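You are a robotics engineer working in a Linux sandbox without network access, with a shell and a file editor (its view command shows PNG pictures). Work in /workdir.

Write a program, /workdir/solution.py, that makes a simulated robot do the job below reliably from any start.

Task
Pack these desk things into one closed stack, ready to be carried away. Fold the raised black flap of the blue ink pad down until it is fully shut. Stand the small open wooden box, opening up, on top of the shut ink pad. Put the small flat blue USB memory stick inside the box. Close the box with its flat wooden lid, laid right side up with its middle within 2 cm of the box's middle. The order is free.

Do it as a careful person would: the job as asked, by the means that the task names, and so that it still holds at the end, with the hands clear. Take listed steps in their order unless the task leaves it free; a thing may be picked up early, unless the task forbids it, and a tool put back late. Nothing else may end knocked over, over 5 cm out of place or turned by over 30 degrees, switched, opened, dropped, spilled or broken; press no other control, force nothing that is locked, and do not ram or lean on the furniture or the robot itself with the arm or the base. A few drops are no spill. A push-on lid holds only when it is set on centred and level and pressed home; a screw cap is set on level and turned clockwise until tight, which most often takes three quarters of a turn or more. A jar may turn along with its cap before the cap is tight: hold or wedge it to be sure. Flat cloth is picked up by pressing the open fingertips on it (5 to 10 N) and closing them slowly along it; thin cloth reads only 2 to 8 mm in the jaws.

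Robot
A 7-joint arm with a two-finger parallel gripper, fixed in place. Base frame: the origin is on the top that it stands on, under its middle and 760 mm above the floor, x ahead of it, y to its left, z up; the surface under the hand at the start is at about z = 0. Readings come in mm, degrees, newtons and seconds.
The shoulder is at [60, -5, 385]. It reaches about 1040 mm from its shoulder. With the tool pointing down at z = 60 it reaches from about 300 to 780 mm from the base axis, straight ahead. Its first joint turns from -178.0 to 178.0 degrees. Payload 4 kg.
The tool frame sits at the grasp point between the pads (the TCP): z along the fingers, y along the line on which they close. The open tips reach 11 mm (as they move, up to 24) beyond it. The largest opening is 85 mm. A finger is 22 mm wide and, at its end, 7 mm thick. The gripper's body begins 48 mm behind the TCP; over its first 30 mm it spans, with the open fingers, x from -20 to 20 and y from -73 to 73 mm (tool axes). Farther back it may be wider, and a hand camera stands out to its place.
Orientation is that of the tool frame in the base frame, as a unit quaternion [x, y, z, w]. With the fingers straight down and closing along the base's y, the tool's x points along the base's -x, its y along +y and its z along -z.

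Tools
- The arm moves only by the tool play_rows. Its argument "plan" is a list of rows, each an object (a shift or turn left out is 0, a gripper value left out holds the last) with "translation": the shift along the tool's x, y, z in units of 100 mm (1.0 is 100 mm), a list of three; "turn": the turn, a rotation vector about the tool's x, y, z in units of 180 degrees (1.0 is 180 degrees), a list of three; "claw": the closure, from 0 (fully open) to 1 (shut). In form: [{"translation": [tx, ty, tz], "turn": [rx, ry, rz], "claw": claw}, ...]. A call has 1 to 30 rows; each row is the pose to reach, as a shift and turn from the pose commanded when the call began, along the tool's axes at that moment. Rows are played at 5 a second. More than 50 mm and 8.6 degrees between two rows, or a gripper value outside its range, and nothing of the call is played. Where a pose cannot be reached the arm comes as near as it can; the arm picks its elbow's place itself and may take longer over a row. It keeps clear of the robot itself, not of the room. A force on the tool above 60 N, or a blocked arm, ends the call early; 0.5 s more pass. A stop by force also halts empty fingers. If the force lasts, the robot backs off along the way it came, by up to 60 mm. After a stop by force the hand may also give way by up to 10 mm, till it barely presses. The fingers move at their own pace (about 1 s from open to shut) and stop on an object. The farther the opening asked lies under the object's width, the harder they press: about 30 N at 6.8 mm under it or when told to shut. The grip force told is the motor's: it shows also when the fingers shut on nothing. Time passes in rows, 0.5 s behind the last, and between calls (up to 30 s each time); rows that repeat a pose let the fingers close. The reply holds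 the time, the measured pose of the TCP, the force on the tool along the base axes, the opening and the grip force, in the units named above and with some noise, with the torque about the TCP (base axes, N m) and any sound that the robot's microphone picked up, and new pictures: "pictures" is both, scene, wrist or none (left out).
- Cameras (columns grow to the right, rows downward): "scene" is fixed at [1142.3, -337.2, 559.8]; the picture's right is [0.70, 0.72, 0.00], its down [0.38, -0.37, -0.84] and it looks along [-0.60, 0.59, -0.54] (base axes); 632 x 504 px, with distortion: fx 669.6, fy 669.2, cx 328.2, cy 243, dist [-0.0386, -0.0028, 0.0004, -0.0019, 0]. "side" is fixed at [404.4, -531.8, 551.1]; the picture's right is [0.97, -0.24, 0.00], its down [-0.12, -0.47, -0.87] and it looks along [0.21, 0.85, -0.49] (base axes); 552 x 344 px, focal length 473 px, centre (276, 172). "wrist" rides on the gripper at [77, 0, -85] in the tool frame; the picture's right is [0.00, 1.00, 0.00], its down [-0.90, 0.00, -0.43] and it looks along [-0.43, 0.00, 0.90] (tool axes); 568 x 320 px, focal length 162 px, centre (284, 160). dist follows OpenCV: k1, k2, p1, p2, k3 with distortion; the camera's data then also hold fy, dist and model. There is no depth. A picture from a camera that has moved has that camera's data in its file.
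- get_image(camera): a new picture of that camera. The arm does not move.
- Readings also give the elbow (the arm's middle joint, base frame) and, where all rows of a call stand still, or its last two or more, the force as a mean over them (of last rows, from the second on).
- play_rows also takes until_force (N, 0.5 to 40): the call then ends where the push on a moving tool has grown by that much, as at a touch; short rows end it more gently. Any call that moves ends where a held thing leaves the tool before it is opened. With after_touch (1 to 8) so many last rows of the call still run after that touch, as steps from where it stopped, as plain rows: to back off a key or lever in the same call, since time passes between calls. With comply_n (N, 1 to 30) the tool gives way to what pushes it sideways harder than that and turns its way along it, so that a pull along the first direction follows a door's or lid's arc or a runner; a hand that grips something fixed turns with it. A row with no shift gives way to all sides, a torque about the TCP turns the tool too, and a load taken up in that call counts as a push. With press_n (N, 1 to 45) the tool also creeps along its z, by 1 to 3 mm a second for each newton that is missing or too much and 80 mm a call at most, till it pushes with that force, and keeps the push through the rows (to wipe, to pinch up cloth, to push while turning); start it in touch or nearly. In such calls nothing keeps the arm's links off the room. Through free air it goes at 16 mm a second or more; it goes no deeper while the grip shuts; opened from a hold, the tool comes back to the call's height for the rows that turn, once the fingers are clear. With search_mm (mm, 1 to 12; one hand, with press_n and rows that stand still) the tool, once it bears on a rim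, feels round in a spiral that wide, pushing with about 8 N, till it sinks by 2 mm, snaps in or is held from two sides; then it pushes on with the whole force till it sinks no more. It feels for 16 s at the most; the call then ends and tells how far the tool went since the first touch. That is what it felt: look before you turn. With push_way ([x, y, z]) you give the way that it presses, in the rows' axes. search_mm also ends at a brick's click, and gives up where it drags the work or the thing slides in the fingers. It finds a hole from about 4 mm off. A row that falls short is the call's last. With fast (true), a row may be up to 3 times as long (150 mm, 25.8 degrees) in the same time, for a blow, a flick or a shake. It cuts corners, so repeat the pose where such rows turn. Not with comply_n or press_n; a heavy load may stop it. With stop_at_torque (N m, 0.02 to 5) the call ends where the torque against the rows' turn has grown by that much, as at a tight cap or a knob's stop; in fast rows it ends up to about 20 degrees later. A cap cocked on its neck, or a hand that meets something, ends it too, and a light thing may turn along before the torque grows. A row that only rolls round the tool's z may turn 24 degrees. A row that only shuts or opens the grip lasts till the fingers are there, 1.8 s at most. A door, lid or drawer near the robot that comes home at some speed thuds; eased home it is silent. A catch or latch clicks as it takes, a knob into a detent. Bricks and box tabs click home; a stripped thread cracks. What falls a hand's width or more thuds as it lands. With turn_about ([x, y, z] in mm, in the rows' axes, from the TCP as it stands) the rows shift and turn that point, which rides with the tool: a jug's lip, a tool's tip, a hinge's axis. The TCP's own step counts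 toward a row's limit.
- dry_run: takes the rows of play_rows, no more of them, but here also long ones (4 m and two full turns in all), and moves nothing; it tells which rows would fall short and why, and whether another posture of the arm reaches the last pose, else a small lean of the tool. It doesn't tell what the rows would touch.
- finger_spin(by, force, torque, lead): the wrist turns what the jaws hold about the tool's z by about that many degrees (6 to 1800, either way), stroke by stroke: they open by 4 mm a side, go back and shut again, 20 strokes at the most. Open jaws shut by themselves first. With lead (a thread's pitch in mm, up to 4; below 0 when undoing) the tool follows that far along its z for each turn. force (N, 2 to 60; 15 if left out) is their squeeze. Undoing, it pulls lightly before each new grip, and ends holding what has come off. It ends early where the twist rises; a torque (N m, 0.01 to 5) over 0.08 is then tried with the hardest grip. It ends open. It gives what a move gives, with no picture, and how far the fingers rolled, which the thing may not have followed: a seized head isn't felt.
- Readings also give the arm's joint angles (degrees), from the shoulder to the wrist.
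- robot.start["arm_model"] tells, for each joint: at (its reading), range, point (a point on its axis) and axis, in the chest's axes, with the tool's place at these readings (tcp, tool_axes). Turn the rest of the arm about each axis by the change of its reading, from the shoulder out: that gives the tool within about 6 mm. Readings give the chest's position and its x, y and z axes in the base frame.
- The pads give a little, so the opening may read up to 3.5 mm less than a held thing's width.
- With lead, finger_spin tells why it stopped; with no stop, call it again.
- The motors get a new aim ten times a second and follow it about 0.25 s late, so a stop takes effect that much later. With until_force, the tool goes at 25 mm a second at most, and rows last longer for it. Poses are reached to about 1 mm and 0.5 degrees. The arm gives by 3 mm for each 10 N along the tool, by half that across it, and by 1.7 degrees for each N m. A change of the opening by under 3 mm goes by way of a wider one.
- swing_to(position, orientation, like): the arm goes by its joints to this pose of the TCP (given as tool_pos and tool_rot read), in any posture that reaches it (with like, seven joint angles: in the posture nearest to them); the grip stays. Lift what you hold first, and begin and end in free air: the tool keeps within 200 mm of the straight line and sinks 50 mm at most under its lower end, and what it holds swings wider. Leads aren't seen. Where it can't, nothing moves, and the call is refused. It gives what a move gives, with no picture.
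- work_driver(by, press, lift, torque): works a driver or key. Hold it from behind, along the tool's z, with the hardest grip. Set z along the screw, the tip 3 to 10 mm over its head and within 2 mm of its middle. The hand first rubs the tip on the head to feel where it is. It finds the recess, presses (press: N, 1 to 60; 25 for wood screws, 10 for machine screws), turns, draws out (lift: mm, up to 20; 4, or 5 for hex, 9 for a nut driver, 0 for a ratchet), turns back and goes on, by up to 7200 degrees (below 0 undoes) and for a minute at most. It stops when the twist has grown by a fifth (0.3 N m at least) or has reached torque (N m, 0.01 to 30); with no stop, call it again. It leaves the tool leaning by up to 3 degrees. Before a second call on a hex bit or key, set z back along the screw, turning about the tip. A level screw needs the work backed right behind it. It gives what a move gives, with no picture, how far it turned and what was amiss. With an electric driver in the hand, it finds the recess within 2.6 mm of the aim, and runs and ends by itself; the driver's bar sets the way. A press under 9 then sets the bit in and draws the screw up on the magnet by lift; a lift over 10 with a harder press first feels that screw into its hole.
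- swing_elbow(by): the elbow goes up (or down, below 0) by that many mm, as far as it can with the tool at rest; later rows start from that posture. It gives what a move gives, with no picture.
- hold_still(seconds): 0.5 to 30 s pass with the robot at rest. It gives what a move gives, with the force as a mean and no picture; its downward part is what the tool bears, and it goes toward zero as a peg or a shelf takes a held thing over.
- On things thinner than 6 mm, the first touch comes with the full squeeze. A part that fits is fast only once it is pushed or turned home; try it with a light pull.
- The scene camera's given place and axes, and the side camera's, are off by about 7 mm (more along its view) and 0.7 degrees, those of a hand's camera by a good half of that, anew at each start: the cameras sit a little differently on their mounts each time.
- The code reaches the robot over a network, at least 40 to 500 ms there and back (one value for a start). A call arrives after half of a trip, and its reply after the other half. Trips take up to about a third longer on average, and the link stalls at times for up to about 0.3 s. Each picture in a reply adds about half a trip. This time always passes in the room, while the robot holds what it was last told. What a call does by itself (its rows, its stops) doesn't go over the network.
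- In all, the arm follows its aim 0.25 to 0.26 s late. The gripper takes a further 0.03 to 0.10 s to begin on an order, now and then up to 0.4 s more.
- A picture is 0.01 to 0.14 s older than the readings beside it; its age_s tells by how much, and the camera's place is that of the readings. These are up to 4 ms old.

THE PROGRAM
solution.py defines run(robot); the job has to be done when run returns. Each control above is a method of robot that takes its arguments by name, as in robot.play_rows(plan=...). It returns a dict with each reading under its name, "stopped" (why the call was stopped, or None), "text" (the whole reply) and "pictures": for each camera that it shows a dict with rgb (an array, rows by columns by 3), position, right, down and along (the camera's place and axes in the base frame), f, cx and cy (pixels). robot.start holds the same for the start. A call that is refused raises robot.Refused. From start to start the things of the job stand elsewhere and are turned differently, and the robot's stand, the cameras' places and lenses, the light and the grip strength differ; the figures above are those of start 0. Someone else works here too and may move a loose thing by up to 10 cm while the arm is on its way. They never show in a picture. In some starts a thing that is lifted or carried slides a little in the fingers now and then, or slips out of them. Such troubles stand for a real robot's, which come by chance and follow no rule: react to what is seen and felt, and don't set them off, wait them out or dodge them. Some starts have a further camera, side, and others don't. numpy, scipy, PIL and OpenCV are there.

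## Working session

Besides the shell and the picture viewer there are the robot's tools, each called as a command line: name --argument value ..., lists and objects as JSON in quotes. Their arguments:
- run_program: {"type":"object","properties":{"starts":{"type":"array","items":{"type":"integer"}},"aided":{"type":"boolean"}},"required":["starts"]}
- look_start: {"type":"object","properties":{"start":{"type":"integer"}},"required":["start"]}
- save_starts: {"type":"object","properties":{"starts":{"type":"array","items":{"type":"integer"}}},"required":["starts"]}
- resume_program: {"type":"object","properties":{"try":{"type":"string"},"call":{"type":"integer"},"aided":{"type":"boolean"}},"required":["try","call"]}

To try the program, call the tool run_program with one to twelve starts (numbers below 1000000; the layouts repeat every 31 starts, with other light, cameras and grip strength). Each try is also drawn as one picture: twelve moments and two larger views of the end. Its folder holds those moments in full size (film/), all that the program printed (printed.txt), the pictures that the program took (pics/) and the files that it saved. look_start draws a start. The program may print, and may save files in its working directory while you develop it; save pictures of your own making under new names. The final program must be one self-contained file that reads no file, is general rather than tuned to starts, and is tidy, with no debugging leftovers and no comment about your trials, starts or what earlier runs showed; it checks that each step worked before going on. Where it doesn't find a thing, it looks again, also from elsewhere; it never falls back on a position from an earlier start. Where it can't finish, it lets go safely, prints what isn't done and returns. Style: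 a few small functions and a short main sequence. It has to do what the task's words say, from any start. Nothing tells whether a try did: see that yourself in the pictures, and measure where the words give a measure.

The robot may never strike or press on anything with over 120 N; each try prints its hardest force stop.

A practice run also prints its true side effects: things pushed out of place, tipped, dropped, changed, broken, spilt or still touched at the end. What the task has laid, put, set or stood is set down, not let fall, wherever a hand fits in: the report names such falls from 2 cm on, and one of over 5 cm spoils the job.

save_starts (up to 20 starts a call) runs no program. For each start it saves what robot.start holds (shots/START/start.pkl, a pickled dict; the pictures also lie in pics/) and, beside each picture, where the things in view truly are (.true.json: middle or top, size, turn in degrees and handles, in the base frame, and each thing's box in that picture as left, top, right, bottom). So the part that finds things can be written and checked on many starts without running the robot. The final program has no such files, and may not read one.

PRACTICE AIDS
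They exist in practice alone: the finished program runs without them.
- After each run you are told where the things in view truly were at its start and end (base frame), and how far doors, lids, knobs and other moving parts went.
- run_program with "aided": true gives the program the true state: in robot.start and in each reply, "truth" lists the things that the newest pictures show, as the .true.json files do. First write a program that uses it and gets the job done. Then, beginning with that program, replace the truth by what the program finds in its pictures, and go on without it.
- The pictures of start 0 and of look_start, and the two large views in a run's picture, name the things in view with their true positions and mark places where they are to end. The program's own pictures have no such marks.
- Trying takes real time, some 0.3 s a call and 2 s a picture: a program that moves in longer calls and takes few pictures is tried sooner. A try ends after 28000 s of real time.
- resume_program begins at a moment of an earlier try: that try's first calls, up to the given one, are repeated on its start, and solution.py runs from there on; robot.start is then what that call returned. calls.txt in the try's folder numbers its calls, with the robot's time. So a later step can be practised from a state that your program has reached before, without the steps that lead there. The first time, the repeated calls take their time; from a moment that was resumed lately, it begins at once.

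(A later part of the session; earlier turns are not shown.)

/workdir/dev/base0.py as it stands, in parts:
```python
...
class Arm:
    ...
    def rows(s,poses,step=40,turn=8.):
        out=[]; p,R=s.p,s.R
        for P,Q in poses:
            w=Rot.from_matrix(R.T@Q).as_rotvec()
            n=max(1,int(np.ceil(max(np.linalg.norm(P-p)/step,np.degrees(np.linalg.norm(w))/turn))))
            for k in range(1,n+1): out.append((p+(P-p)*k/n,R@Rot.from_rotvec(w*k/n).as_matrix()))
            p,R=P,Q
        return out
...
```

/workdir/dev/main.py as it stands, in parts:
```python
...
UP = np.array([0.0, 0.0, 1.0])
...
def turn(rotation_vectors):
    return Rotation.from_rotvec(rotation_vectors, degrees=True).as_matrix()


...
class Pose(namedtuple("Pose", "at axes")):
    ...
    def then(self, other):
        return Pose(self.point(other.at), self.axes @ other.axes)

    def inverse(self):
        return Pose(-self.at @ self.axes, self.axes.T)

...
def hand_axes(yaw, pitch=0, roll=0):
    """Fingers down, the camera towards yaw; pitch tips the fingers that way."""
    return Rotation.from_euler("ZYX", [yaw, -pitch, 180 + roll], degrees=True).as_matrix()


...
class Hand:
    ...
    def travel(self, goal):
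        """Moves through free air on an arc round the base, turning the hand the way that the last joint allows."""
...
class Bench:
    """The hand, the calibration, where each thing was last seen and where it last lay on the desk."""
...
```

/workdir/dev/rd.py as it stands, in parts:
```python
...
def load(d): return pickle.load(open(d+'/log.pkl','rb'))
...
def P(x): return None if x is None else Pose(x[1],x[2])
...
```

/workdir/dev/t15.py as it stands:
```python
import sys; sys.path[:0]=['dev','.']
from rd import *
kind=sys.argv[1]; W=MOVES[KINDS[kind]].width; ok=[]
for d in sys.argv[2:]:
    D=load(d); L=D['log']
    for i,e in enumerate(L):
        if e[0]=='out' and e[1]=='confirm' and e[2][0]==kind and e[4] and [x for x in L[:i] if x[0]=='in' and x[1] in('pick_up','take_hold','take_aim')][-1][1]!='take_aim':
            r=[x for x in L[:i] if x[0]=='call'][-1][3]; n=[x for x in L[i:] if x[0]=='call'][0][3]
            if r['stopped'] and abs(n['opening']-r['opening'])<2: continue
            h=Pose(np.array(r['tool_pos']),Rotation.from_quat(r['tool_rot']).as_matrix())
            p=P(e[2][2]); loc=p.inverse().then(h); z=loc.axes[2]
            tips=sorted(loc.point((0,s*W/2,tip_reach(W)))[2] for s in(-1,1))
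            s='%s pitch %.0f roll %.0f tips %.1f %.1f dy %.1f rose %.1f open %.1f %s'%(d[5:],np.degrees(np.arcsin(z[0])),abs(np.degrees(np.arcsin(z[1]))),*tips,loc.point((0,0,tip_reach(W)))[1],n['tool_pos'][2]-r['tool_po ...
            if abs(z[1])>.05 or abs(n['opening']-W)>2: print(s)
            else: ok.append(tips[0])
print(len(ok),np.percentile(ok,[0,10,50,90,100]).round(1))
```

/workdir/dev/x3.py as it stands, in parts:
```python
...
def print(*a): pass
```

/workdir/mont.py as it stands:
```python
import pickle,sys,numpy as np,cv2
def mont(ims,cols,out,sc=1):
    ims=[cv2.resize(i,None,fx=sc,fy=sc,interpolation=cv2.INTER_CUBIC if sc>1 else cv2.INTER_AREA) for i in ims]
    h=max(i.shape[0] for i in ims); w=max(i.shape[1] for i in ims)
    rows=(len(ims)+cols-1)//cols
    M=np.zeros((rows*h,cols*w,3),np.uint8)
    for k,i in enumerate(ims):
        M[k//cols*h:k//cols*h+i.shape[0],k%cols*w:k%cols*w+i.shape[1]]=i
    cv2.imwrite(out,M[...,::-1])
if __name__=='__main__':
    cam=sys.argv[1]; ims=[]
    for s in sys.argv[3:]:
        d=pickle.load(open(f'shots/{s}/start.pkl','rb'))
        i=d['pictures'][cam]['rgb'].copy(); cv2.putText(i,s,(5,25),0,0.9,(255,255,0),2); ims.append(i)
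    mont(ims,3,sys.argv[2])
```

run_program --starts '[155,163,164,165,157,175]' --aided true

```text
start 155: the program ran to its end; ended at 354 s after 203 calls; force stops 0; side effects: none; picture: runs/023_start155/film.png
truly, at the start (base frame, mm): ink pad lid middle [646.0, 166.0, 41.0], turned to 110.1 degrees (shut 0.0, open 180.0); wooden card box middle [865.0, 193.0, 12.0], turned 145.0 degrees; ink pad middle [700.0, 173.0, 7.0], turned 97.0 degrees; blue memory stick middle [770.0, 42.0, 5.0], turned 0.0 degrees; wooden lid middle [587.0, 75.0, 4.0], turned 0.0 degrees; backup key middle [176.0, 368.0, 30.0], slid to -0.0 (shut 0.0, open 2.0); orange memory stick middle [270.0, 308.0, 5.0], turned 20.0 degrees; battery charger middle [370.0, 400.0, 17.0], turned 0.0 degrees; backup hub middle [150.0, 360.0, 14.0], turned 0.0 degrees; battery pack middle [460.0, 350.0, 28.0], turned 0.0 degrees; keyboard middle [280.0, 185.0, 13.0], turned 1.0 degrees; spray bottle trigger middle [555.0, 487.0, 180.0], turned to -0.0 degrees (shut 0.0, open 20.0); battery pack middle [450.0, 420.0, 28.0], turned 10.0 degrees; pen middle [265.0, 485.0, 5.0], turned 17.0 degrees; spray bottle middle [525.0, 495.0, 112.0], turned 165.0 degrees; spare valve middle [80.0, 510.0, 57.0], turned 0.0 degrees
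truly, at the end (base frame, mm): ink pad lid middle [701.0, 173.0, 14.0], turned to -0.0 degrees (shut 0.0, open 180.0); wooden card box middle [700.0, 173.0, 28.0], turned 95.0 degrees; ink pad middle [701.0, 173.0, 7.0], turned 97.0 degrees; blue memory stick middle [701.0, 177.0, 25.0], turned 7.0 degrees; wooden lid middle [700.0, 173.0, 41.0], turned 95.0 degrees; microfibre cloth middle [727.0, 419.0, 3.0]; sponge middle [1010.0, 175.0, 16.0]; battery pack middle [460.0, 350.0, 28.0], turned 0.0 degrees; spray bottle trigger middle [555.0, 487.0, 180.0], turned to -0.0 degrees (shut 0.0, open 20.0); battery pack middle [450.0, 420.0, 28.0], turned 10.0 degrees; water bottle middle [620.0, 530.0, 107.0], turned 0.0 degrees; spray bottle middle [525.0, 495.0, 112.0], turned 165.0 degrees; lid middle [620.0, 530.0, 210.0], turned 0.0 degrees; cordless desk lamp middle [940.0, 451.0, 228.0], turned 0.0 degrees; battery charger middle [370.0, 400.0, 17.0], turned 0.0 degrees; keyboard middle [280.0, 185.0, 13.0], turned 1.0 degrees
truly, parts that move: ink pad lid turns from 0 (shut) to 180 (open) degrees: 110.1 at the start, -0 to 110.1 on the way, -0 at the end; backup key slides from 0 (shut) to 2 (open) mm: -0 at the start, -0 to -0 on the way, -0 at the end; spray bottle trigger turns from 0 (shut) to 20 (open) degrees: -0 at the start, -0 to -0 on the way, -0 at the end; desk lamp switch slides from 0 (shut) to 2 (open) mm: -0 at the start, -0 to -0 on the way, -0 at the end
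The stack is packed.

start 163: the program ran to its end; ended at 323 s after 196 calls; force stops 0; side effects: none; picture: runs/023_start163/film.png
truly, at the start (base frame, mm): ink pad lid middle [681.0, 217.0, 41.0], turned to 110.1 degrees (shut 0.0, open 180.0); wooden card box middle [768.0, 333.0, 12.0], turned -17.0 degrees; ink pad middle [627.0, 228.0, 7.0], turned -102.0 degrees; blue memory stick middle [820.0, 92.0, 5.0], turned 0.0 degrees; wooden lid middle [536.0, 108.0, 4.0], turned 0.0 degrees; backup key middle [226.0, 418.0, 30.0], slid to -0.0 (shut 0.0, open 2.0); backup hub middle [200.0, 410.0, 14.0], turned 0.0 degrees; orange memory stick middle [320.0, 358.0, 5.0], turned 20.0 degrees; spare valve middle [130.0, 560.0, 57.0], turned 0.0 degrees; pen middle [315.0, 535.0, 5.0], turned 17.0 degrees; battery charger middle [420.0, 450.0, 17.0], turned 0.0 degrees; keyboard middle [330.0, 235.0, 13.0], turned 1.0 degrees; sticky notes middle [300.0, 598.0, 5.0], turned 12.0 degrees; valve holder middle [130.0, 560.0, 14.0], turned 0.0 degrees; hub lead middle [200.0, 590.0, -14.0]; battery pack middle [500.0, 470.0, 28.0], turned 10.0 degrees
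truly, at the end (base frame, mm): ink pad lid middle [625.0, 227.0, 14.0], turned to -0.0 degrees (shut 0.0, open 180.0); wooden card box middle [623.0, 229.0, 28.0], turned 78.0 degrees; ink pad middle [625.0, 227.0, 7.0], turned -102.0 degrees; blue memory stick middle [626.0, 235.0, 25.0], turned -13.0 degrees; wooden lid middle [623.0, 228.0, 43.0], turned 78.0 degrees; battery pack middle [510.0, 400.0, 28.0], turned 0.0 degrees; battery pack middle [500.0, 470.0, 28.0], turned 10.0 degrees; keyboard middle [330.0, 235.0, 13.0], turned 1.0 degrees; microfibre cloth middle [777.0, 469.0, 3.0]; battery charger middle [420.0, 450.0, 17.0], turned 0.0 degrees; spray bottle trigger middle [605.0, 537.0, 180.0], turned to -0.0 degrees (shut 0.0, open 20.0); spray bottle middle [575.0, 545.0, 112.0], turned 165.0 degrees; orange memory stick middle [320.0, 358.0, 5.0], turned 20.0 degrees; water bottle middle [670.0, 580.0, 107.0], turned 0.0 degrees; lid middle [670.0, 580.0, 210.0], turned 0.0 degrees; sponge middle [1060.0, 225.0, 16.0]
truly, parts that move: ink pad lid turns from 0 (shut) to 180 (open) degrees: 110.1 at the start, -0 to 110.1 on the way, -0 at the end; backup key slides from 0 (shut) to 2 (open) mm: -0 at the start, -0 to -0 on the way, -0 at the end; spray bottle trigger turns from 0 (shut) to 20 (open) degrees: -0 at the start, -0 to -0 on the way, -0 at the end
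The stack is packed.

start 164: the program ran to its end; ended at 407 s after 232 calls; force stops 0; side effects: none; picture: runs/023_start164/film.png
truly, at the start (base frame, mm): ink pad lid middle [667.0, 196.0, 41.0], turned to 110.1 degrees (shut 0.0, open 180.0); wooden card box middle [830.0, 217.0, 12.0], turned 173.0 degrees; ink pad middle [645.0, 246.0, 7.0], turned -157.0 degrees; blue memory stick middle [820.0, 92.0, 5.0], turned 0.0 degrees; wooden lid middle [784.0, 10.0, 4.0], turned 0.0 degrees
truly, at the end (base frame, mm): ink pad lid middle [645.0, 246.0, 14.0], turned to -0.0 degrees (shut 0.0, open 180.0); wooden card box middle [646.0, 247.0, 28.0], turned -158.0 degrees; ink pad middle [645.0, 246.0, 7.0], turned -157.0 degrees; blue memory stick middle [650.0, 249.0, 25.0], turned -69.0 degrees; wooden lid middle [646.0, 247.0, 41.0], turned 21.0 degrees; battery pack middle [510.0, 400.0, 28.0], turned 0.0 degrees; battery pack middle [500.0, 470.0, 28.0], turned 10.0 degrees; microfibre cloth middle [777.0, 469.0, 3.0]; spray bottle trigger middle [605.0, 537.0, 180.0], turned to -0.0 degrees (shut 0.0, open 20.0); battery charger middle [420.0, 450.0, 17.0], turned 0.0 degrees; spray bottle middle [575.0, 545.0, 112.0], turned 165.0 degrees; keyboard middle [330.0, 235.0, 13.0], turned 1.0 degrees; water bottle middle [670.0, 580.0, 107.0], turned 0.0 degrees; orange memory stick middle [320.0, 358.0, 5.0], turned 20.0 degrees; lid middle [670.0, 580.0, 210.0], turned 0.0 degrees; sponge middle [1060.0, 225.0, 16.0]
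truly, parts that move: ink pad lid turns from 0 (shut) to 180 (open) degrees: 110.1 at the start, -0 to 110.1 on the way, -0 at the end; spray bottle trigger turns from 0 (shut) to 20 (open) degrees: -0 at the start, -0 to -0 on the way, -0 at the end
Trying again: the thing slipped out of the fingers
Trying again: the thing slipped out of the fingers
The stack is packed.

start 165: the program ran to its end; ended at 312 s after 222 calls; force stops 0; side effects: none; picture: runs/023_start165/film.png
truly, at the start (base frame, mm): ink pad lid middle [772.0, 51.0, 41.0], turned to 110.1 degrees (shut 0.0, open 180.0); wooden card box middle [833.0, 268.0, 12.0], turned -16.0 degrees; ink pad middle [724.0, 76.0, 7.0], turned -118.0 degrees; blue memory stick middle [820.0, 92.0, 5.0], turned 0.0 degrees; wooden lid middle [539.0, 21.0, 4.0], turned 0.0 degrees; spray bottle trigger middle [605.0, 537.0, 180.0], turned to -0.0 degrees (shut 0.0, open 20.0); battery pack middle [510.0, 400.0, 28.0], turned 0.0 degrees; keyboard middle [330.0, 235.0, 13.0], turned 1.0 degrees; battery pack middle [500.0, 470.0, 28.0], turned 10.0 degrees; battery charger middle [420.0, 450.0, 17.0], turned 0.0 degrees; orange memory stick middle [320.0, 358.0, 5.0], turned 20.0 degrees; lid middle [670.0, 580.0, 210.0], turned 0.0 degrees; spray bottle middle [575.0, 545.0, 112.0], turned 165.0 degrees; backup key middle [226.0, 418.0, 30.0], slid to -0.0 (shut 0.0, open 2.0)
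truly, at the end (base frame, mm): ink pad lid middle [724.0, 77.0, 14.0], turned to -0.0 degrees (shut 0.0, open 180.0); wooden card box middle [722.0, 81.0, 28.0], turned 63.0 degrees; ink pad middle [724.0, 77.0, 7.0], turned -117.0 degrees; blue memory stick middle [723.0, 85.0, 25.0], turned -24.0 degrees; wooden lid middle [721.0, 80.0, 41.0], turned 63.0 degrees; sponge middle [1060.0, 225.0, 16.0]; battery pack middle [510.0, 400.0, 28.0], turned 0.0 degrees; keyboard middle [330.0, 235.0, 13.0], turned 1.0 degrees; microfibre cloth middle [777.0, 469.0, 3.0]
truly, parts that move: ink pad lid turns from 0 (shut) to 180 (open) degrees: 110.1 at the start, -0 to 110.1 on the way, -0 at the end; spray bottle trigger turns from 0 (shut) to 20 (open) degrees: -0 at the start, -0 to -0 on the way, -0 at the end; backup key slides from 0 (shut) to 2 (open) mm: -0 at the start, -0 to -0 on the way, -0 at the end; desk lamp switch slides from 0 (shut) to 2 (open) mm: -0 at the start, -0 to -0 on the way, -0 at the end
Trying again: the box is not where it was
The stack is packed.

start 157: the program ran to its end; ended at 336 s after 216 calls; force stops 0; side effects: none; picture: runs/023_start157/film.png
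truly, at the start (base frame, mm): ink pad lid middle [351.0, 502.0, 41.0], turned to 110.1 degrees (shut 0.0, open 180.0); wooden card box middle [395.0, 682.0, 12.0], turned -61.0 degrees; ink pad middle [303.0, 529.0, 7.0], turned -119.0 degrees; blue memory stick middle [515.0, 574.0, 5.0], turned 45.0 degrees; wooden lid middle [552.0, 467.0, 4.0], turned 45.0 degrees
truly, at the end (base frame, mm): ink pad lid middle [303.0, 529.0, 14.0], turned to -0.0 degrees (shut 0.0, open 180.0); wooden card box middle [304.0, 529.0, 28.0], turned -119.0 degrees; ink pad middle [303.0, 529.0, 7.0], turned -119.0 degrees; blue memory stick middle [306.0, 532.0, 25.0], turned -30.0 degrees; wooden lid middle [304.0, 528.0, 41.0], turned 61.0 degrees; battery pack middle [78.0, 573.0, 28.0], turned 45.0 degrees; battery pack middle [21.0, 615.0, 28.0], turned 55.0 degrees; keyboard middle [67.0, 329.0, 13.0], turned 46.0 degrees; microfibre cloth middle [218.0, 810.0, 3.0]; battery charger middle [-21.0, 544.0, 17.0], turned 45.0 degrees; spray bottle middle [21.0, 721.0, 112.0], turned -150.0 degrees; orange memory stick middle [-27.0, 409.0, 5.0], turned 65.0 degrees; sponge middle [591.0, 838.0, 16.0]
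truly, parts that move: ink pad lid turns from 0 (shut) to 180 (open) degrees: 110.1 at the start, -0 to 110.1 on the way, -0 at the end
Trying again: the thing slipped out of the fingers
The stack is packed.

start 175: the program ran to its end; ended at 304 s after 228 calls; force stops 0; side effects: none; picture: runs/023_start175/film.png
truly, at the start (base frame, mm): ink pad lid middle [626.0, 190.0, 1.0], turned to 110.1 degrees (shut 0.0, open 180.0); wooden card box middle [539.0, 166.0, -28.0], turned -131.0 degrees; ink pad middle [677.0, 210.0, -33.0], turned 112.0 degrees; blue memory stick middle [480.0, 308.0, -35.0], turned -180.0 degrees; wooden lid middle [782.0, 348.0, -36.0], turned -180.0 degrees; sponge middle [240.0, 175.0, -24.0]; microfibre cloth middle [523.0, -69.0, -37.0]
truly, at the end (base frame, mm): ink pad lid middle [678.0, 210.0, -26.0], turned to -0.0 degrees (shut 0.0, open 180.0); wooden card box middle [678.0, 209.0, -12.0], turned 111.0 degrees; ink pad middle [678.0, 210.0, -33.0], turned 112.0 degrees; blue memory stick middle [678.0, 215.0, -15.0], turned 17.0 degrees; wooden lid middle [678.0, 208.0, 1.0], turned 111.0 degrees; battery pack middle [790.0, 0.0, -12.0], turned -180.0 degrees; keyboard middle [970.0, 165.0, -27.0], turned -179.0 degrees; battery pack middle [800.0, -70.0, -12.0], turned -170.0 degrees; microfibre cloth middle [523.0, -69.0, -37.0]; battery charger middle [880.0, -50.0, -23.0], turned 180.0 degrees; spray bottle trigger middle [695.0, -137.0, 140.0], turned to -0.0 degrees (shut 0.0, open 20.0); orange memory stick middle [980.0, 42.0, -35.0], turned -160.0 degrees; spray bottle middle [725.0, -145.0, 72.0], turned -15.0 degrees; water bottle middle [630.0, -180.0, 67.0], turned -180.0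 degrees; lid middle [630.0, -180.0, 170.0], turned 180.0 degrees; sponge middle [240.0, 175.0, -24.0]
truly, parts that move: ink pad lid turns from 0 (shut) to 180 (open) degrees: 110.1 at the start, -0 to 110.1 on the way, -0 at the end; spray bottle trigger turns from 0 (shut) to 20 (open) degrees: -0 at the start, -0 to -0 on the way, -0 at the end
Trying again: the thing slipped out of the fingers
The stack is packed.
```

```bash
cd /workdir && python dev/rd.py runs/023_start163 | cut -c1-220 | tail -30; echo; python dev/t15.py "memory stick" runs/023_start*; python dev/t15.py lid runs/023_start*
```

```text
runs/023_start163 cpu 45 lamp (134, 'module', 149.3) open? box14 memo? lid9 cal[5.9 1.0 5.4 -0.5 0.0 -0.2] 0.4 open1 box0 memo1 lid1 k pad#6[-1.0 -0.4 -0.1] f0.88 f0.54 
  67 FLAP f0.90 felt 15.5 k pad#9- cal[6.0 0.9 5.5 -0.5 0.0 -0.2] -0.0 k pad#11[-1.5 0.0 0.2] box#13- => box 
  128 HOLD box#15[-0.2 0.1 0.0] c:box#16[-0.5 0.2 0.0] _AIM c:pad#17[-0.5 0.4 -0.1] DOWN box#19[0.8 0.5 -0.1] stick#19- => stick 
  188 HOLD stick#21[0.9 0.6 -0.2] c:ick#22[1.8 0.7 -0.4] _AIM c:box#23[0.9 0.5 -0.1] DOWN box#25[0.4 -0.1 -0.1] stick#25[1.3 0.5 -0.5] => lid 
  247 HOLD lid#27[-0.6 -0.2 0.3] c:lid#28[0.2 0.3 0.3] _AIM c:box#29[0.5 0.3 0.1] DOWN lid#31[0 1 -2 0 0 2] => lid E_UP lid#33[0 1 -2 0 0 2] => None

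023_start155 pitch 0 roll 8 tips 0.8 3.5 dy -1.6 rose -0.2 open 19.4 
023_start157 pitch -0 roll 4 tips -0.4 0.9 dy -0.5 rose 0.4 open 19.5 
023_start157 pitch 5 roll 4 tips 0.6 1.9 dy 0.8 rose 0.4 open 19.4 
023_start163 pitch -0 roll 10 tips 1.1 4.4 dy -1.1 rose -0.3 open 19.3 
023_start164 pitch 5 roll 10 tips 2.2 5.4 dy 1.4 rose 0.9 open 19.2 
023_start165 pitch 0 roll 10 tips 1.1 4.4 dy 1.9 rose 0.5 open 19.2 touch
023_start175 pitch 0 roll 4 tips -0.5 1.0 dy 0.2 rose 0.5 open 19.3 
023_start175 pitch -0 roll 4 tips -0.4 0.9 dy -0.1 rose 0.4 open 18.9 
6 [0.4 0.9 2.1 4.3 4.4]Traceback (most recent call last):
  File "/workdir/dev/t15.py", line 16, in <module>
    print(len(ok),np.percentile(ok,[0,10,50,90,100]).round(1))
                  ~~~~~~~~~~~~~^^^^^^^^^^^^^^^^^^^^^
    return _quantile_unchecked(
        a, q, axis, out, overwrite_input, method, keepdims, weights)
    return _ureduce(a,
                    func=_quantile_ureduce_func,
    ...<5 lines>...
                    overwrite_input=overwrite_input,
                    method=method)
    r = func(a, **kwargs)
    result = _quantile(arr,
                       quantiles=q,
    ...<2 lines>...
                       out=out,
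                       weights=wgt)
    slices_having_nans = np.isnan(arr[-1, ...])
                                  ~~~^^^^^^^^^
IndexError: index -1 is out of bounds for axis 0 with size 0
```

View /workdir/runs/023_start163/film.png

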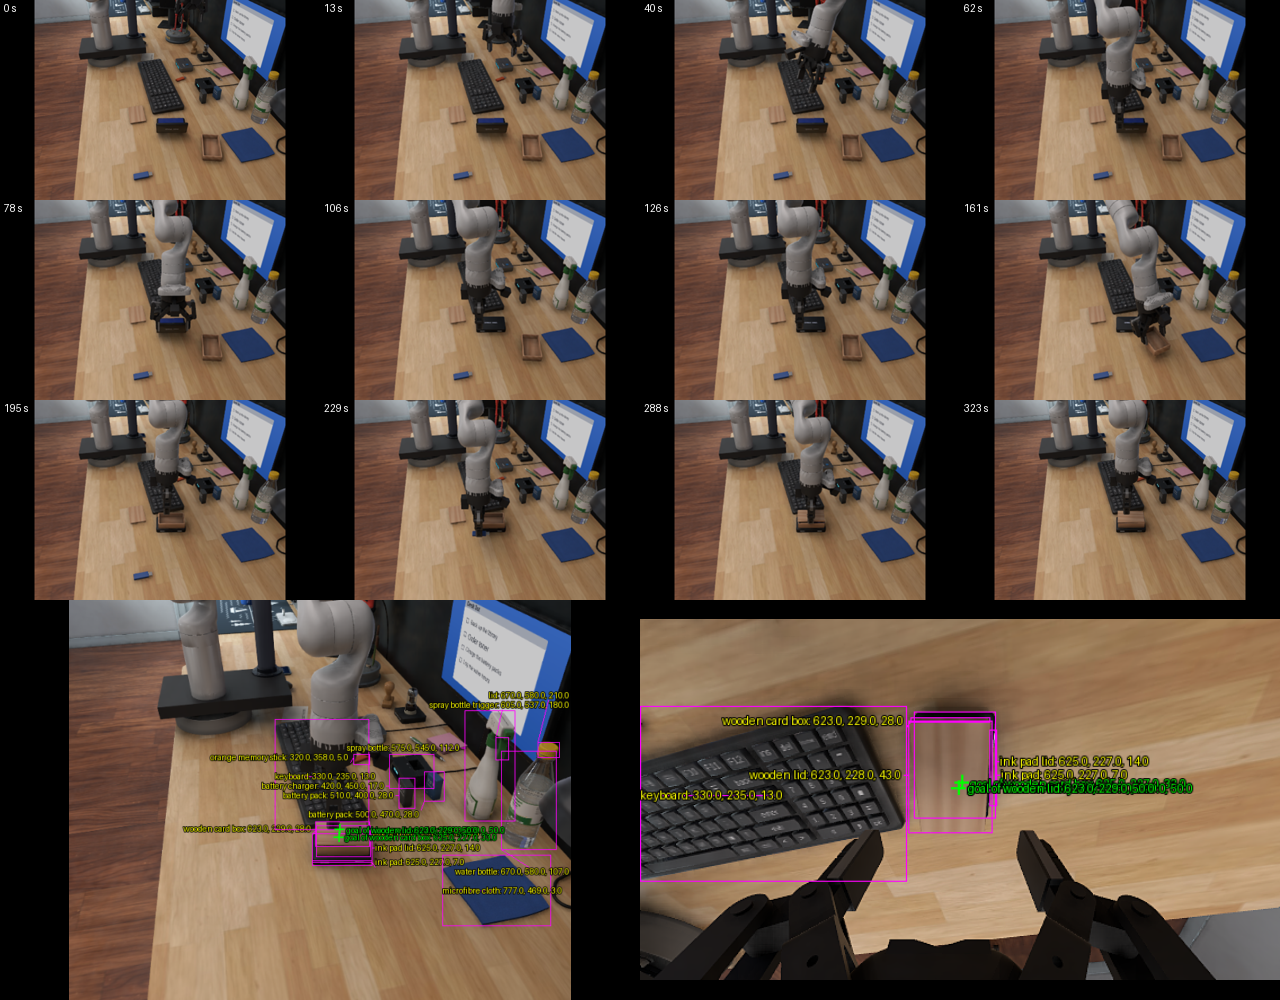

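```bash
cd /workdir && cat dev/t4.py; python dev/t4.py runs/023_start163 265 325 | cut -c1-200; cat dev/t15.py
```

```text
import sys; sys.path[:0]=['dev','.']
from rd import *
D=load(sys.argv[1]); a,b=float(sys.argv[2]),float(sys.argv[3])
for e in D['log']:
    if e[0]=='call' and a<=e[3]['time_s']<=b: r=e[3]; print(e[1][:5],e[2] if e[1]!='swing_to' else '',r['time_s'],r['tool_pos'],r['opening'],(r['stopped'] or '')[:40],r['wrist_force'],r['heard'] or '')
play_ {} 266.4 [536.9, 108.1, 80.0] 85.1  [-0.1, 0.1, 1.3] 
play_ {} 267.4 [535.0, 108.1, 78.9] 85.1  [0.2, 0.6, -0.1] 
play_ {} 268.7 [534.8, 108.1, 78.6] 77.2  [0.1, 0.4, -0.1] 
play_ {'until_force': 4} 272.1 [533.5, 108.3, 18.7] 77.2  [0.1, -0.6, 0.4] 
play_ {} 274.4 [533.6, 108.4, 19.2] 62.4  [-0.5, -0.6, 0.3] 
play_ {} 276.6 [533.5, 108.9, 66.2] 62.4  [0.2, 0.4, 0.3] 
play_ {} 278.4 [531.6, 153.7, 63.7] 62.4  [-0.6, -0.9, -0.9] 
swing  279.9 [531.7, 153.9, 64.0] 62.4  [-0.1, 0.0, -0.8] 
play_ {} 281.7 [525.8, 201.7, 66.0] 62.4  [0.0, 0.7, -0.3] 
swing  283.6 [525.8, 202.1, 65.7] 62.4  [0.7, -0.6, -1.2] 
play_ {} 284.6 [525.8, 201.9, 67.1] 62.4  [-0.1, -0.6, -0.5] 
play_ {} 287.3 [624.5, 224.6, 64.6] 62.4  [0.0, -0.1, -0.2] 
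play_ {} 288.4 [623.3, 226.6, 66.2] 62.4  [0.5, -0.5, 0.3] 
play_ {'until_force': 3} 289.4 [623.1, 225.3, 64.6] 62.4  [-0.4, -0.2, 0.3] 
play_ {'until_force': 3} 291.4 [623.5, 225.1, 59.2] 62.4 stopped in row 6: the force on the tool  [-1.4, -0.3, 1.4] 
play_ {} 292.8 [623.5, 225.0, 59.1] 72.1  [-1.1, 0.0, 0.4] 
play_ {} 294.3 [623.4, 223.8, 111.1] 72.1  [0.7, 0.9, -0.8] 
play_ {} 295.5 [623.6, 223.9, 110.9] 84.7  [0.6, 0.5, 0.4] 
play_ {} 296.7 [680.6, 174.0, 108.8] 84.7  [0.6, 0.5, 0.3] 
play_ {} 297.8 [681.6, 174.8, 109.8] 84.7  [0.4, -0.9, -0.2] 
play_ {} 299.9 [620.6, 210.5, 112.4] 84.7  [0.1, -0.5, -0.1] 
play_ {} 301.0 [622.6, 211.6, 110.2] 84.7  [0.1, 0.0, -0.6] 
play_ {} 305.4 [624.5, 228.4, 100.6] 84.7  [0.1, 0.2, -0.5] 
play_ {} 306.5 [623.9, 229.6, 102.6] 84.7  [0.5, -0.3, 0.8] 
play_ {} 307.5 [624.0, 229.8, 102.9] 84.7  [0.1, -0.4, -0.4] 
play_ {'until_force': 4} 311.2 [622.4, 230.4, 41.4] 84.7  [-0.9, -0.3, -0.1] 
play_ {} 312.8 [623.4, 230.6, 42.7] 62.0  [0.7, 0.0, 2.0] 
play_ {} 314.3 [623.2, 230.7, 41.5] 85.0  [-0.7, 0.0, 0.5] 
play_ {} 316.0 [623.3, 232.0, 109.9] 85.0  [-0.3, 0.0, 0.5] 
play_ {} 317.1 [623.3, 232.1, 109.5] 85.0  [-0.2, 0.3, -0.2] 
play_ {} 318.5 [681.5, 174.5, 109.0] 85.0  [0.0, 0.2, -0.1] 
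play_ {} 319.5 [682.1, 172.5, 109.8] 85.0  [-0.1, 0.3, -1.2] 
play_ {} 321.4 [623.4, 210.7, 109.1] 85.0  [0.4, -0.1, -0.4] 
play_ {} 322.4 [620.4, 210.4, 110.8] 85.0  [0.5, -0.4, -0.3] 
import sys; sys.path[:0]=['dev','.']
from rd import *
kind=sys.argv[1]; W=MOVES[KINDS[kind]].width; ok=[]
for d in sys.argv[2:]:
    D=load(d); L=D['log']
    for i,e in enumerate(L):
        if e[0]=='out' and e[1]=='confirm' and e[2][0]==kind and e[4] and [x for x in L[:i] if x[0]=='in' and x[1] in('pick_up','take_hold','take_aim')][-1][1]!='take_aim':
            r=[x for x in L[:i] if x[0]=='call'][-1][3]; n=[x for x in L[i:] if x[0]=='call'][0][3]
            if r['stopped'] and abs(n['opening']-r['opening'])<2: continue
            h=Pose(np.array(r['tool_pos']),Rotation.from_quat(r['tool_rot']).as_matrix())
            p=P(e[2][2]); loc=p.inverse().then(h); z=loc.axes[2]
            tips=sorted(loc.point((0,s*W/2,tip_reach(W)))[2] for s in(-1,1))
            s='%s pitch %.0f roll %.0f tips %.1f %.1f dy %.1f rose %.1f open %.1f %s'%(d[5:],np.degrees(np.arcsin(z[0])),abs(np.degrees(np.arcsin(z[1]))),*tips,loc.point((0,0,tip_reach(W)))[1],n['tool_pos'][2]-r['tool_pos'][2],n['opening'],'touch' if r['stopped'] else '')
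            if abs(z[1])>.05 or abs(n['opening']-W)>2: print(s)
            else: ok.append(tips[0])
print(len(ok),np.percentile(ok,[0,10,50,90,100]).round(1))
```

```bash
cd /workdir && cp dev/main.py dev/main_v5.py && cat > dev/x4.py <<'EOF'

def run(robot):
    import pickle
    bench=Bench(robot); hand=bench.hand
    hand.travel(Pose(np.array([560.,120,200]),hand_axes(60,0)))
    hand.travel(Pose(np.array([620.,150,160]),hand_axes(60,0)))
    out=[]; rng=np.random.default_rng(1); pos=np.zeros(3)
    def go(rows,tag,**k):
        nonlocal pos
        r=robot.play_rows(plan=[{"translation":(np.array(x)/100).tolist()} for x in rows],**k)
        pos=pos+np.array(rows[-1]); out.append((tag,pos.copy(),np.array(r['tool_pos']),np.array(r['tool_rot']),r['time_s']))
    go([[0,0,0]],'still')
    for i in range(8):
        d=rng.normal(0,25,3)*(1,1,.4)-pos
        go([d/3,2*d/3,d],'long')
        go([[0,0,0]],'still')
        go([rng.normal(0,1,3)],'small')
        go([rng.normal(0,1,3)],'small')
        go([[0,0,0]],'still')
        go([[0,0,2*j] for j in range(1,6)],'down',until_force=3)
        go([[0,0,2*j] for j in range(1,6)],'down',until_force=3)
        go([[0,0,0]],'still')
    pickle.dump(out,open('x4.pkl','wb'))
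EOF
cat dev/main.py dev/x4.py > solution.py
```

```text
(no output)
```

run_program --starts '[163]' --aided true

```text
start 163: the program ran to its end; ended at 100 s after 74 calls; force stops 0; side effects: none; picture: runs/024_start163/film.png
truly, at the start (base frame, mm): ink pad lid middle [681.0, 217.0, 41.0], turned to 110.1 degrees (shut 0.0, open 180.0); wooden card box middle [768.0, 333.0, 12.0], turned -17.0 degrees; ink pad middle [627.0, 228.0, 7.0], turned -102.0 degrees; blue memory stick middle [820.0, 92.0, 5.0], turned 0.0 degrees; wooden lid middle [536.0, 108.0, 4.0], turned 0.0 degrees; backup key middle [226.0, 418.0, 30.0], slid to -0.0 (shut 0.0, open 2.0); backup hub middle [200.0, 410.0, 14.0], turned 0.0 degrees; orange memory stick middle [320.0, 358.0, 5.0], turned 20.0 degrees; spare valve middle [130.0, 560.0, 57.0], turned 0.0 degrees; pen middle [315.0, 535.0, 5.0], turned 17.0 degrees; battery charger middle [420.0, 450.0, 17.0], turned 0.0 degrees; keyboard middle [330.0, 235.0, 13.0], turned 1.0 degrees; sticky notes middle [300.0, 598.0, 5.0], turned 12.0 degrees; valve holder middle [130.0, 560.0, 14.0], turned 0.0 degrees; hub lead middle [200.0, 590.0, -14.0]; battery pack middle [500.0, 470.0, 28.0], turned 10.0 degrees
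truly, at the end (base frame, mm): ink pad lid middle [681.0, 217.0, 41.0], turned to 110.1 degrees (shut 0.0, open 180.0); wooden card box middle [768.0, 333.0, 12.0], turned -17.0 degrees; ink pad middle [627.0, 228.0, 7.0], turned -102.0 degrees; blue memory stick middle [820.0, 92.0, 5.0], turned 0.0 degrees; wooden lid middle [536.0, 108.0, 4.0], turned 0.0 degrees; battery pack middle [510.0, 400.0, 28.0], turned 0.0 degrees; keyboard middle [330.0, 235.0, 13.0], turned 1.0 degrees; battery pack middle [500.0, 470.0, 28.0], turned 10.0 degrees; orange memory stick middle [320.0, 358.0, 5.0], turned 20.0 degrees; battery charger middle [420.0, 450.0, 17.0], turned 0.0 degrees; microfibre cloth middle [777.0, 469.0, 3.0]; spray bottle trigger middle [605.0, 537.0, 180.0], turned to -0.0 degrees (shut 0.0, open 20.0); spray bottle middle [575.0, 545.0, 112.0], turned 165.0 degrees
truly, parts that move: ink pad lid turns from 0 (shut) to 180 (open) degrees: 110.1 at the start, 110.1 to 110.1 on the way, 110.1 at the end; backup key slides from 0 (shut) to 2 (open) mm: -0 at the start, -0 to -0 on the way, -0 at the end; spray bottle trigger turns from 0 (shut) to 20 (open) degrees: -0 at the start, -0 to -0 on the way, -0 at the end
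```

```bash
cd /workdir && cat > dev/t16.py <<'EOF'
import pickle,sys,numpy as np
from scipy.spatial.transform import Rotation as R
o=pickle.load(open(sys.argv[1]+'/x4.pkl','rb'))
A=R.from_quat([x[3] for x in o]).mean()
E=np.array([A.inv().apply(x[2])-x[1] for x in o]); E-=E.mean(0)
for x,e in list(zip(o,E))[:42]: print(x[0],x[4],x[1].round(1),e.round(1),(A.inv()*R.from_quat(x[3])).as_rotvec(degrees=True).round(2))
print(E.std(0))
EOF
python dev/t16.py runs/024_start163
```

```text
still 15.9 [0. 0. 0.] [-1.9 -0.4 -0.8] [-0.02  0.06  0.02]
long 17.3 [ 8.6 20.5  3.3] [-0.2  0.6  0.9] [ 0.04 -0.04  0.02]
still 18.4 [ 8.6 20.5  3.3] [-0.1  0.4  0.6] [-0.02  0.06  0.02]
small 19.5 [ 7.3 21.4  3.8] [ 0.1 -0.1  0.3] [-0.02  0.06  0.02]
small 20.5 [ 6.8 22.   4.1] [0.7 0.2 1.1] [ 0.04 -0.04  0.02]
still 21.5 [ 6.8 22.   4.1] [0.8 0.  1. ] [-0.02  0.06  0.02]
down 23.4 [ 6.8 22.  14.1] [ 0.8 -0.1  0.6] [ 0.04 -0.04  0.02]
down 25.5 [ 6.8 22.  24.1] [ 0.5 -0.5  1.2] [ 0.04 -0.04  0.02]
still 26.5 [ 6.8 22.  24.1] [ 0.4 -0.5  1.3] [-0.02  0.06  0.02]
long 27.9 [7.4 0.7 5.5] [0.2 0.4 0.3] [-0.12 -0.    0.02]
still 29.1 [7.4 0.7 5.5] [0.3 0.3 0.1] [-0.02  0.06  0.02]
small 30.2 [6.6 0.5 5. ] [1.  0.5 0.5] [-0.02  0.06  0.02]
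small 31.2 [7.2 0.6 4.7] [ 1.1 -0.1 -0.6] [-0.12 -0.    0.02]
still 32.4 [7.2 0.6 4.7] [ 0.9 -0.1 -0.4] [-0.02  0.06  0.02]
down 34.4 [ 7.2  0.6 14.7] [-1.1 -0.3 -0.3] [ 0.04 -0.04  0.02]
down 36.2 [ 7.2  0.6 24.7] [ 0.2 -1.5 -1.2] [ 0.04 -0.04  0.02]
still 37.3 [ 7.2  0.6 24.7] [ 0.1 -1.5 -1.4] [-0.02  0.06  0.02]
long 38.8 [-19.5  -6.4   0.1] [-0.5 -0.5  0.8] [-0.12 -0.    0.02]
still 39.9 [-19.5  -6.4   0.1] [-0.  -0.7  0.9] [ 0.04 -0.04  0.02]
small 41.0 [-19.8  -5.1   1.1] [0.7 0.2 1.2] [ 0.04 -0.04  0.02]
small 42.1 [-22.5  -7.    0.9] [ 0.5  0.4 -0.4] [-0.12 -0.    0.02]
still 43.1 [-22.5  -7.    0.9] [0.4 0.2 0.1] [ 0.04 -0.04  0.02]
down 44.9 [-22.5  -7.   10.9] [-0.3 -0.2 -1.3] [-0.02  0.06  0.02]
down 46.8 [-22.5  -7.   20.9] [-0.4 -0.9 -0.7] [ 0.04 -0.04  0.02]
still 47.8 [-22.5  -7.   20.9] [-0.2 -0.6 -1. ] [-0.02  0.06  0.02]
long 49.3 [-10.6   5.3   2.2] [-1.5 -0.3 -0.6] [ 0.04 -0.04  0.02]
still 50.3 [-10.6   5.3   2.2] [-1.4 -0.5 -0.5] [-0.02  0.06  0.02]
small 51.5 [-8.4  4.2  1.8] [-0.3 -0.4 -0.9] [ 0.04 -0.04  0.02]
small 52.6 [-6.4  4.9  2.5] [-0.4  0.4 -0.6] [ 0.04 -0.04  0.02]
still 53.6 [-6.4  4.9  2.5] [-0.5  0.4 -0.8] [-0.02  0.06  0.02]
down 55.4 [-6.4  4.9 12.5] [-0.7 -0.6  0.6] [ 0.04 -0.04  0.02]
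down 57.3 [-6.4  4.9 22.5] [-0.8 -0.5 -0. ] [ 0.04 -0.04  0.02]
still 58.4 [-6.4  4.9 22.5] [-0.7 -0.4 -0. ] [-0.02  0.06  0.02]
long 60.0 [-12.9 -41.2   1.7] [ 0.2  0.1 -0.4] [-0.12 -0.    0.02]
still 61.0 [-12.9 -41.2   1.7] [0.1 0.3 0. ] [ 0.04 -0.04  0.02]
small 62.1 [-12.7 -42.4   1. ] [-0.5  0.3 -0.4] [-0.02  0.06  0.02]
small 63.1 [-12.8 -43.4   0.9] [-0.  -0.3  0. ] [-0.02  0.06  0.02]
still 64.2 [-12.8 -43.4   0.9] [-0.1  0.   0.3] [ 0.04 -0.04  0.02]
down 66.0 [-12.8 -43.4  10.9] [ 0.6  0.3 -0.6] [-0.02  0.06  0.02]
down 67.9 [-12.8 -43.4  20.9] [-0.6 -0.  -0.5] [-0.02  0.06  0.02]
still 68.9 [-12.8 -43.4  20.9] [-0.6 -0.  -0.8] [-0.02  0.06  0.02]
long 70.5 [ 2.4  0.9 -5.1] [ 1.5  0.2 -0.2] [ 0.04 -0.04  0.02]
[0.74711495 0.63952251 0.72412557]
```

```bash
cd /workdir && cat dev/rd.py | head -60; cat > dev/t17.py <<'EOF'
import sys; sys.path[:0]=['dev','.']
from rd import *
for d in sys.argv[1:]:
    D=load(d); L=D['log']
    for i,e in enumerate(L):
        if e[0]=='out' and e[1]=='put_down' and e[2][1]=='lid':
            grip,pose=P(e[2][2]),P(e[2][3])
            calls=[x[3] for x in L[:i] if x[0]=='call'][-3:]
            s=''
            for r in calls[:2]:
                h=Pose(np.array(r['tool_pos']),Rotation.from_quat(r['tool_rot']).as_matrix())
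                s+=' %s f%.1f %s'%(pose.inverse().then(h.then(grip)).at.round(1),r['wrist_force'][2],'T' if r['stopped'] else '-')
            n=[x for x in L[i:] if x[0]=='in' and x[1]=='locate'][0][2]
            T=D['pics'][n-1]['truth']; T2=D['pics'][-1]['truth']
            def rel(T):
                b,l=T['wooden card box'],T['wooden lid']
                k=[k for k in b if k.startswith('middle')][0]; t=[k for k in b if 'turn' in k][0]
                return (turn(-UP*b[t])@(np.array(l[k])-b[k])-(0,0,13)).round(1)
            print(d[5:],s,'after',rel(T),'end',rel(T2))
EOF
python dev/t17.py runs/022_start* runs/023_start*
```

```text
import sys; sys.path[:0]=['dev','.']
import pickle,glob,json,time,os
from main import *
from mont import mont
np.set_printoptions(precision=1,suppress=True,linewidth=200)
KINDS={k.name:k for k in (OPEN_PAD,PAD,BOX,STICK,LID)}
NAME={OPEN_PAD:'ink pad',PAD:'ink pad',BOX:'wooden card box',STICK:'blue memory stick',LID:'wooden lid'}
HZ={'ink pad':6.5,'wooden card box':12,'blue memory stick':5,'wooden lid':4}
def load(d): return pickle.load(open(d+'/log.pkl','rb'))
def true(kind,T):
    t=T[NAME[kind]]; at=np.array(t['centre'],float); at[2]-=HZ[t['name']]; R=turn(UP*(t['yaw']+90*(kind is STICK)))
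    at=np.array(t['centre'],float)-HZ[t['name']]*UP
    if kind is STICK: at=at-6*R[:,0]
    return Pose(at,R),t['tilt']
def P(x): return None if x is None else Pose(x[1],x[2])
def err(kind,pose,T):
    tp,tilt=true(kind,T)
    if kind is STICK and (pose.at-tp.at)@tp.axes[:,0]>6: tp=tp.moved(12*tp.axes[:,0])
    if kind is not STICK and tilt>3: tp=Pose(tp.at+HZ[NAME[kind]]*(UP-pose.axes[:,2]),tp.axes)
    return np.r_[(pose.at-tp.at)@tp.axes,wrap(bearing(pose.axes[:,0])-bearing(tp.axes[:,0]),180),pose.tilt(),tilt]
def lamp(log,s):
    lay=s%31; best=1e9,0
    if lay in (2,26): return best
    cab=lay in (1,6,12,18,20,21,22,23,30); dx=200 if lay in (0,8,9,10) else -200 if lay==29 else 0
    f=lambda p: np.array([1100-p[0],(450 if lay in(18,23) else 400)-p[1],p[2]-40.]) if cab else np.array(p,float)+(dx,-50*(lay==0),0)
    S=[(f((788,413,456))*(1-t)+f((790,378,337))*t,27+41*t) for t in np.linspace(0,1,9)]
    for e in log:
        if e[0]!='call': continue
        r=e[3]; h=Pose(np.array(r['tool_pos']),Rotation.from_quat(r['tool_rot']).as_matrix()); W=h.point(-HAND_LENGTH*UP); E=np.array(r['elbow'])
        pts=[(a+(b-a)*t,48,n) for a,b,n in((SHOULDER,E,'upper'),(E,W,'fore'),(W,h.point(-60*UP),'hand')) for t in np.linspace(0,1,25)]+[(h.point((70,0,-168)),28,'module')]
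        for p,rad,n in pts:
            for c,cr in S:
                d=np.hypot(max(0,apart(p,c)-cr),p[2]-c[2])-rad
                if d<best[0]: best=round(d),n,r['time_s']
    return best
def story(d,full=True):
    D=load(d); L=D['log']; out=[]; t=0
    for e in L:
        if e[0]=='call':
            t=e[3]['time_s']
            if e[3]['heard']: out.append('HEARD(%s)'%str(e[3]['heard'])[:12])
            if e[3]['stopped'] and 'asked' not in e[3]['stopped']: out.append('STOP(%s)'%e[3]['stopped'][:30])
        if e[0]=='in' and e[1] in('pick_up','take_hold','drag','fold_flap','take_aim','put_down','square_up'): out.append(('\n  %d '%t if e[1] in('pick_up','take_hold','fold_flap') else '')+e[1][-4:].upper())
        if e[0]=='note': out.append(e[1])
        if e[0]=='raise': out.append('RAISE '+e[2])
        if e[0]=='out':
            n,a,r=e[1],e[2],e[4]
            if n=='locate':
                k=KINDS[a[0]]; i=a[1][-1][1]; T=D['pics'][i]['truth']
                if len(a[1])>2 or D['pics'][i]['cam']=='scene': out.append(k.name[:4]+('?' if r is None else '%d'%np.hypot(*err(k,P(r),T)[:2]) if T else '+')); continue
                out.append('%s#%d%s'%(k.name[-5:],i,'-' if r is None else (lambda e:e[[0,1,3]].round(1).tolist() if e[4]<.1 and abs(e[2])<2 and (e[5]<1 or k is STICK) else e.round().astype(int).tolist())(err(k,P(r),T)) if T else P(r).at.round(1).tolist()+[round(P(r).tilt())]))
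            if n=='confirm':
                k=KINDS[a[0]]; i=a[1][1]; T=D['pics'][i]['truth']
                out.append('c:%s#%d%s'%(k.name[-3:],i,'-' if r is None else err(k,P(r),T)[[0,1,3]].round(1).tolist() if T else '+'))
            if n=='calibrate': out.append('cal%s %.1f'%(r[0].round(1).tolist(),r[1]))
            if n=='fold_flap': out.append('felt %.1f'%r)
            if n=='flap_shows': out.append('f%.2f'%r)
            if n=='next_to_move': out.append('=> %s'%r)
            if n in('pick_up','take_hold','take_aim') and r is None: out.append('NONE')
    print(d,'cpu %d'%D['cpu'],'lamp',lamp(L,int(d.split('start')[1].split('_')[0])),*[o.replace(', ',' ').replace('RAISE Mishap(\'drop\')','').replace('Mishap','').replace('memory ','') for o in out if not (o.startswith('lid#') and o.endswith('-'))])Traceback (most recent call last):
  File "/workdir/dev/t17.py", line 19, in <module>
    print(d[5:],s,'after',rel(T),'end',rel(T2))
                          ~~~^^^
  File "/workdir/dev/t17.py", line 17, in rel
    k=[k for k in b if k.startswith('middle')][0]; t=[k for k in b if 'turn' in k][0]
      ~~~~~~~~~~~~~~~~~~~~~~~~~~~~~~~~~~~~~~~~^^^
IndexError: list index out of range
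```

```bash
cd /workdir && sed -i "s/k=\[k for k in b if k.startswith('middle')\]\[0\]; t=.*/k,t='centre','yaw'/" dev/t17.py && python dev/t17.py runs/022_start* runs/023_start* runs/018_start*
```

```text
022_start124  [ 1.1 -0.3  7.5] f-0.8 - [ 0.3 -1.8  5.5] f2.0 T after [-1.   0.1 -0. ] end [-1.   0.1 -0. ]
022_start125  [0.6 0.7 7.6] f-1.2 - [0.7 0.3 1.5] f0.3 T after [-0.3  2.   0. ] end [0. 0. 0.]
022_start126  [0.4 0.3 8.1] f0.0 - [-0.3 -0.4  0.1] f0.7 T after [ 0.5 -0.9  0. ] end [ 0.5 -0.9  0. ]
022_start127  [ 0.7 -0.4  7.6] f0.8 - [-0.6 -1.1  0.1] f0.5 T after [0.5 2.2 2. ] end [1.  0.2 0. ]
022_start130  [ 0.1 -1.2  7.7] f0.1 - [ 1.  -0.9  0.9] f0.4 T after [ 0.  0. -0.] end [ 0.9 -0.4 -0. ]
022_start132  [0.5 0.6 8.3] f-0.2 - [ 0.   0.3 -0. ] f-1.2 T after [0.8 1.2 0. ] end [0. 0. 0.]
022_start133  [ 0.  -0.1  7.6] f0.2 - [ 1.  -1.   0.5] f0.8 T after [-1.3 -0.5  0. ] end [-0.9  0.4  0. ]
022_start139  [0.2 0.6 8. ] f0.2 - [1.  0.3 0.3] f0.5 T after [-0.8 -0.7  0. ] end [-1.4  0.1  0. ]
022_start144  [ 0.2 -0.3  9.1] f-0.9 - [ 1.5 -0.2  0.2] f-0.1 T after [0.4 0.9 0. ] end [1.7 1.5 0. ]
023_start155  [ 0.2 -0.   8.2] f-0.1 - [0.1 0.3 0.6] f0.6 T after [0. 0. 0.] end [0. 0. 0.]
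023_start157  [-0.6  0.3  9.2] f0.7 - [-0.5  0.1  0.2] f0.0 T after [0. 0. 0.] end [0.9 0.5 0. ]
023_start163  [-0.2  0.3  8.4] f0.3 - [-0.4 -0.2  3. ] f1.4 T after [-2.2  0.6  2. ] end [-1.  -0.2  2. ]
023_start164  [-0.2 -0.8  9.2] f-1.5 - [-0.2 -1.3  2.4] f-1.4 T after [ 0.9 -0.4 -0. ] end [ 0.  0. -0.]
023_start165  [ 0.2 -0.1  8.4] f-0.5 - [ 0.7 -0.4  1.8] f0.4 T after [-0.9 -0.4  0. ] end [-1.3  0.4 -0. ]
023_start175  [-2.   0.6  7.4] f-0.4 - [-0.1  0.6  0.5] f0.3 T after [-0.9  0.4  0. ] end [-0.9  0.4  0. ]
018_start104  [-0.3 -0.6  8. ] f0.1 - [-0.1  0.6  0.8] f0.6 T after [ 0.  0. -0.] end [ 0.  0. -0.]
018_start111  [ 0.4 -0.7  8.4] f-0.6 - [ 0.1 -1.8  1.7] f0.1 T after [0. 0. 0.] end [0. 0. 0.]
018_start115  [-0.5  1.2  6.8] f-0.6 - [ 0.4 -0.9  0.3] f0.3 T after [0.3 0.9 0. ] end [0.3 0.9 0. ]
018_start116  [ 0.4 -0.2  8.8] f-1.3 - [-0.6 -0.4  0.1] f0.7 T after [0. 0. 0.] end [0. 0. 0.]
018_start97  [ 0.4 -0.1  8.5] f-0.1 - [ 0.3 -0.9  0.3] f0.5 T after [0. 0. 0.] end [0. 0. 0.]
018_start98  [-0.1 -1.3  8.4] f-0.1 - [ 0.3 -0.8  3.4] f0.7 T after [ 0.9 -1.1 -0. ] end [ 0.9 -1.1 -0. ]
```

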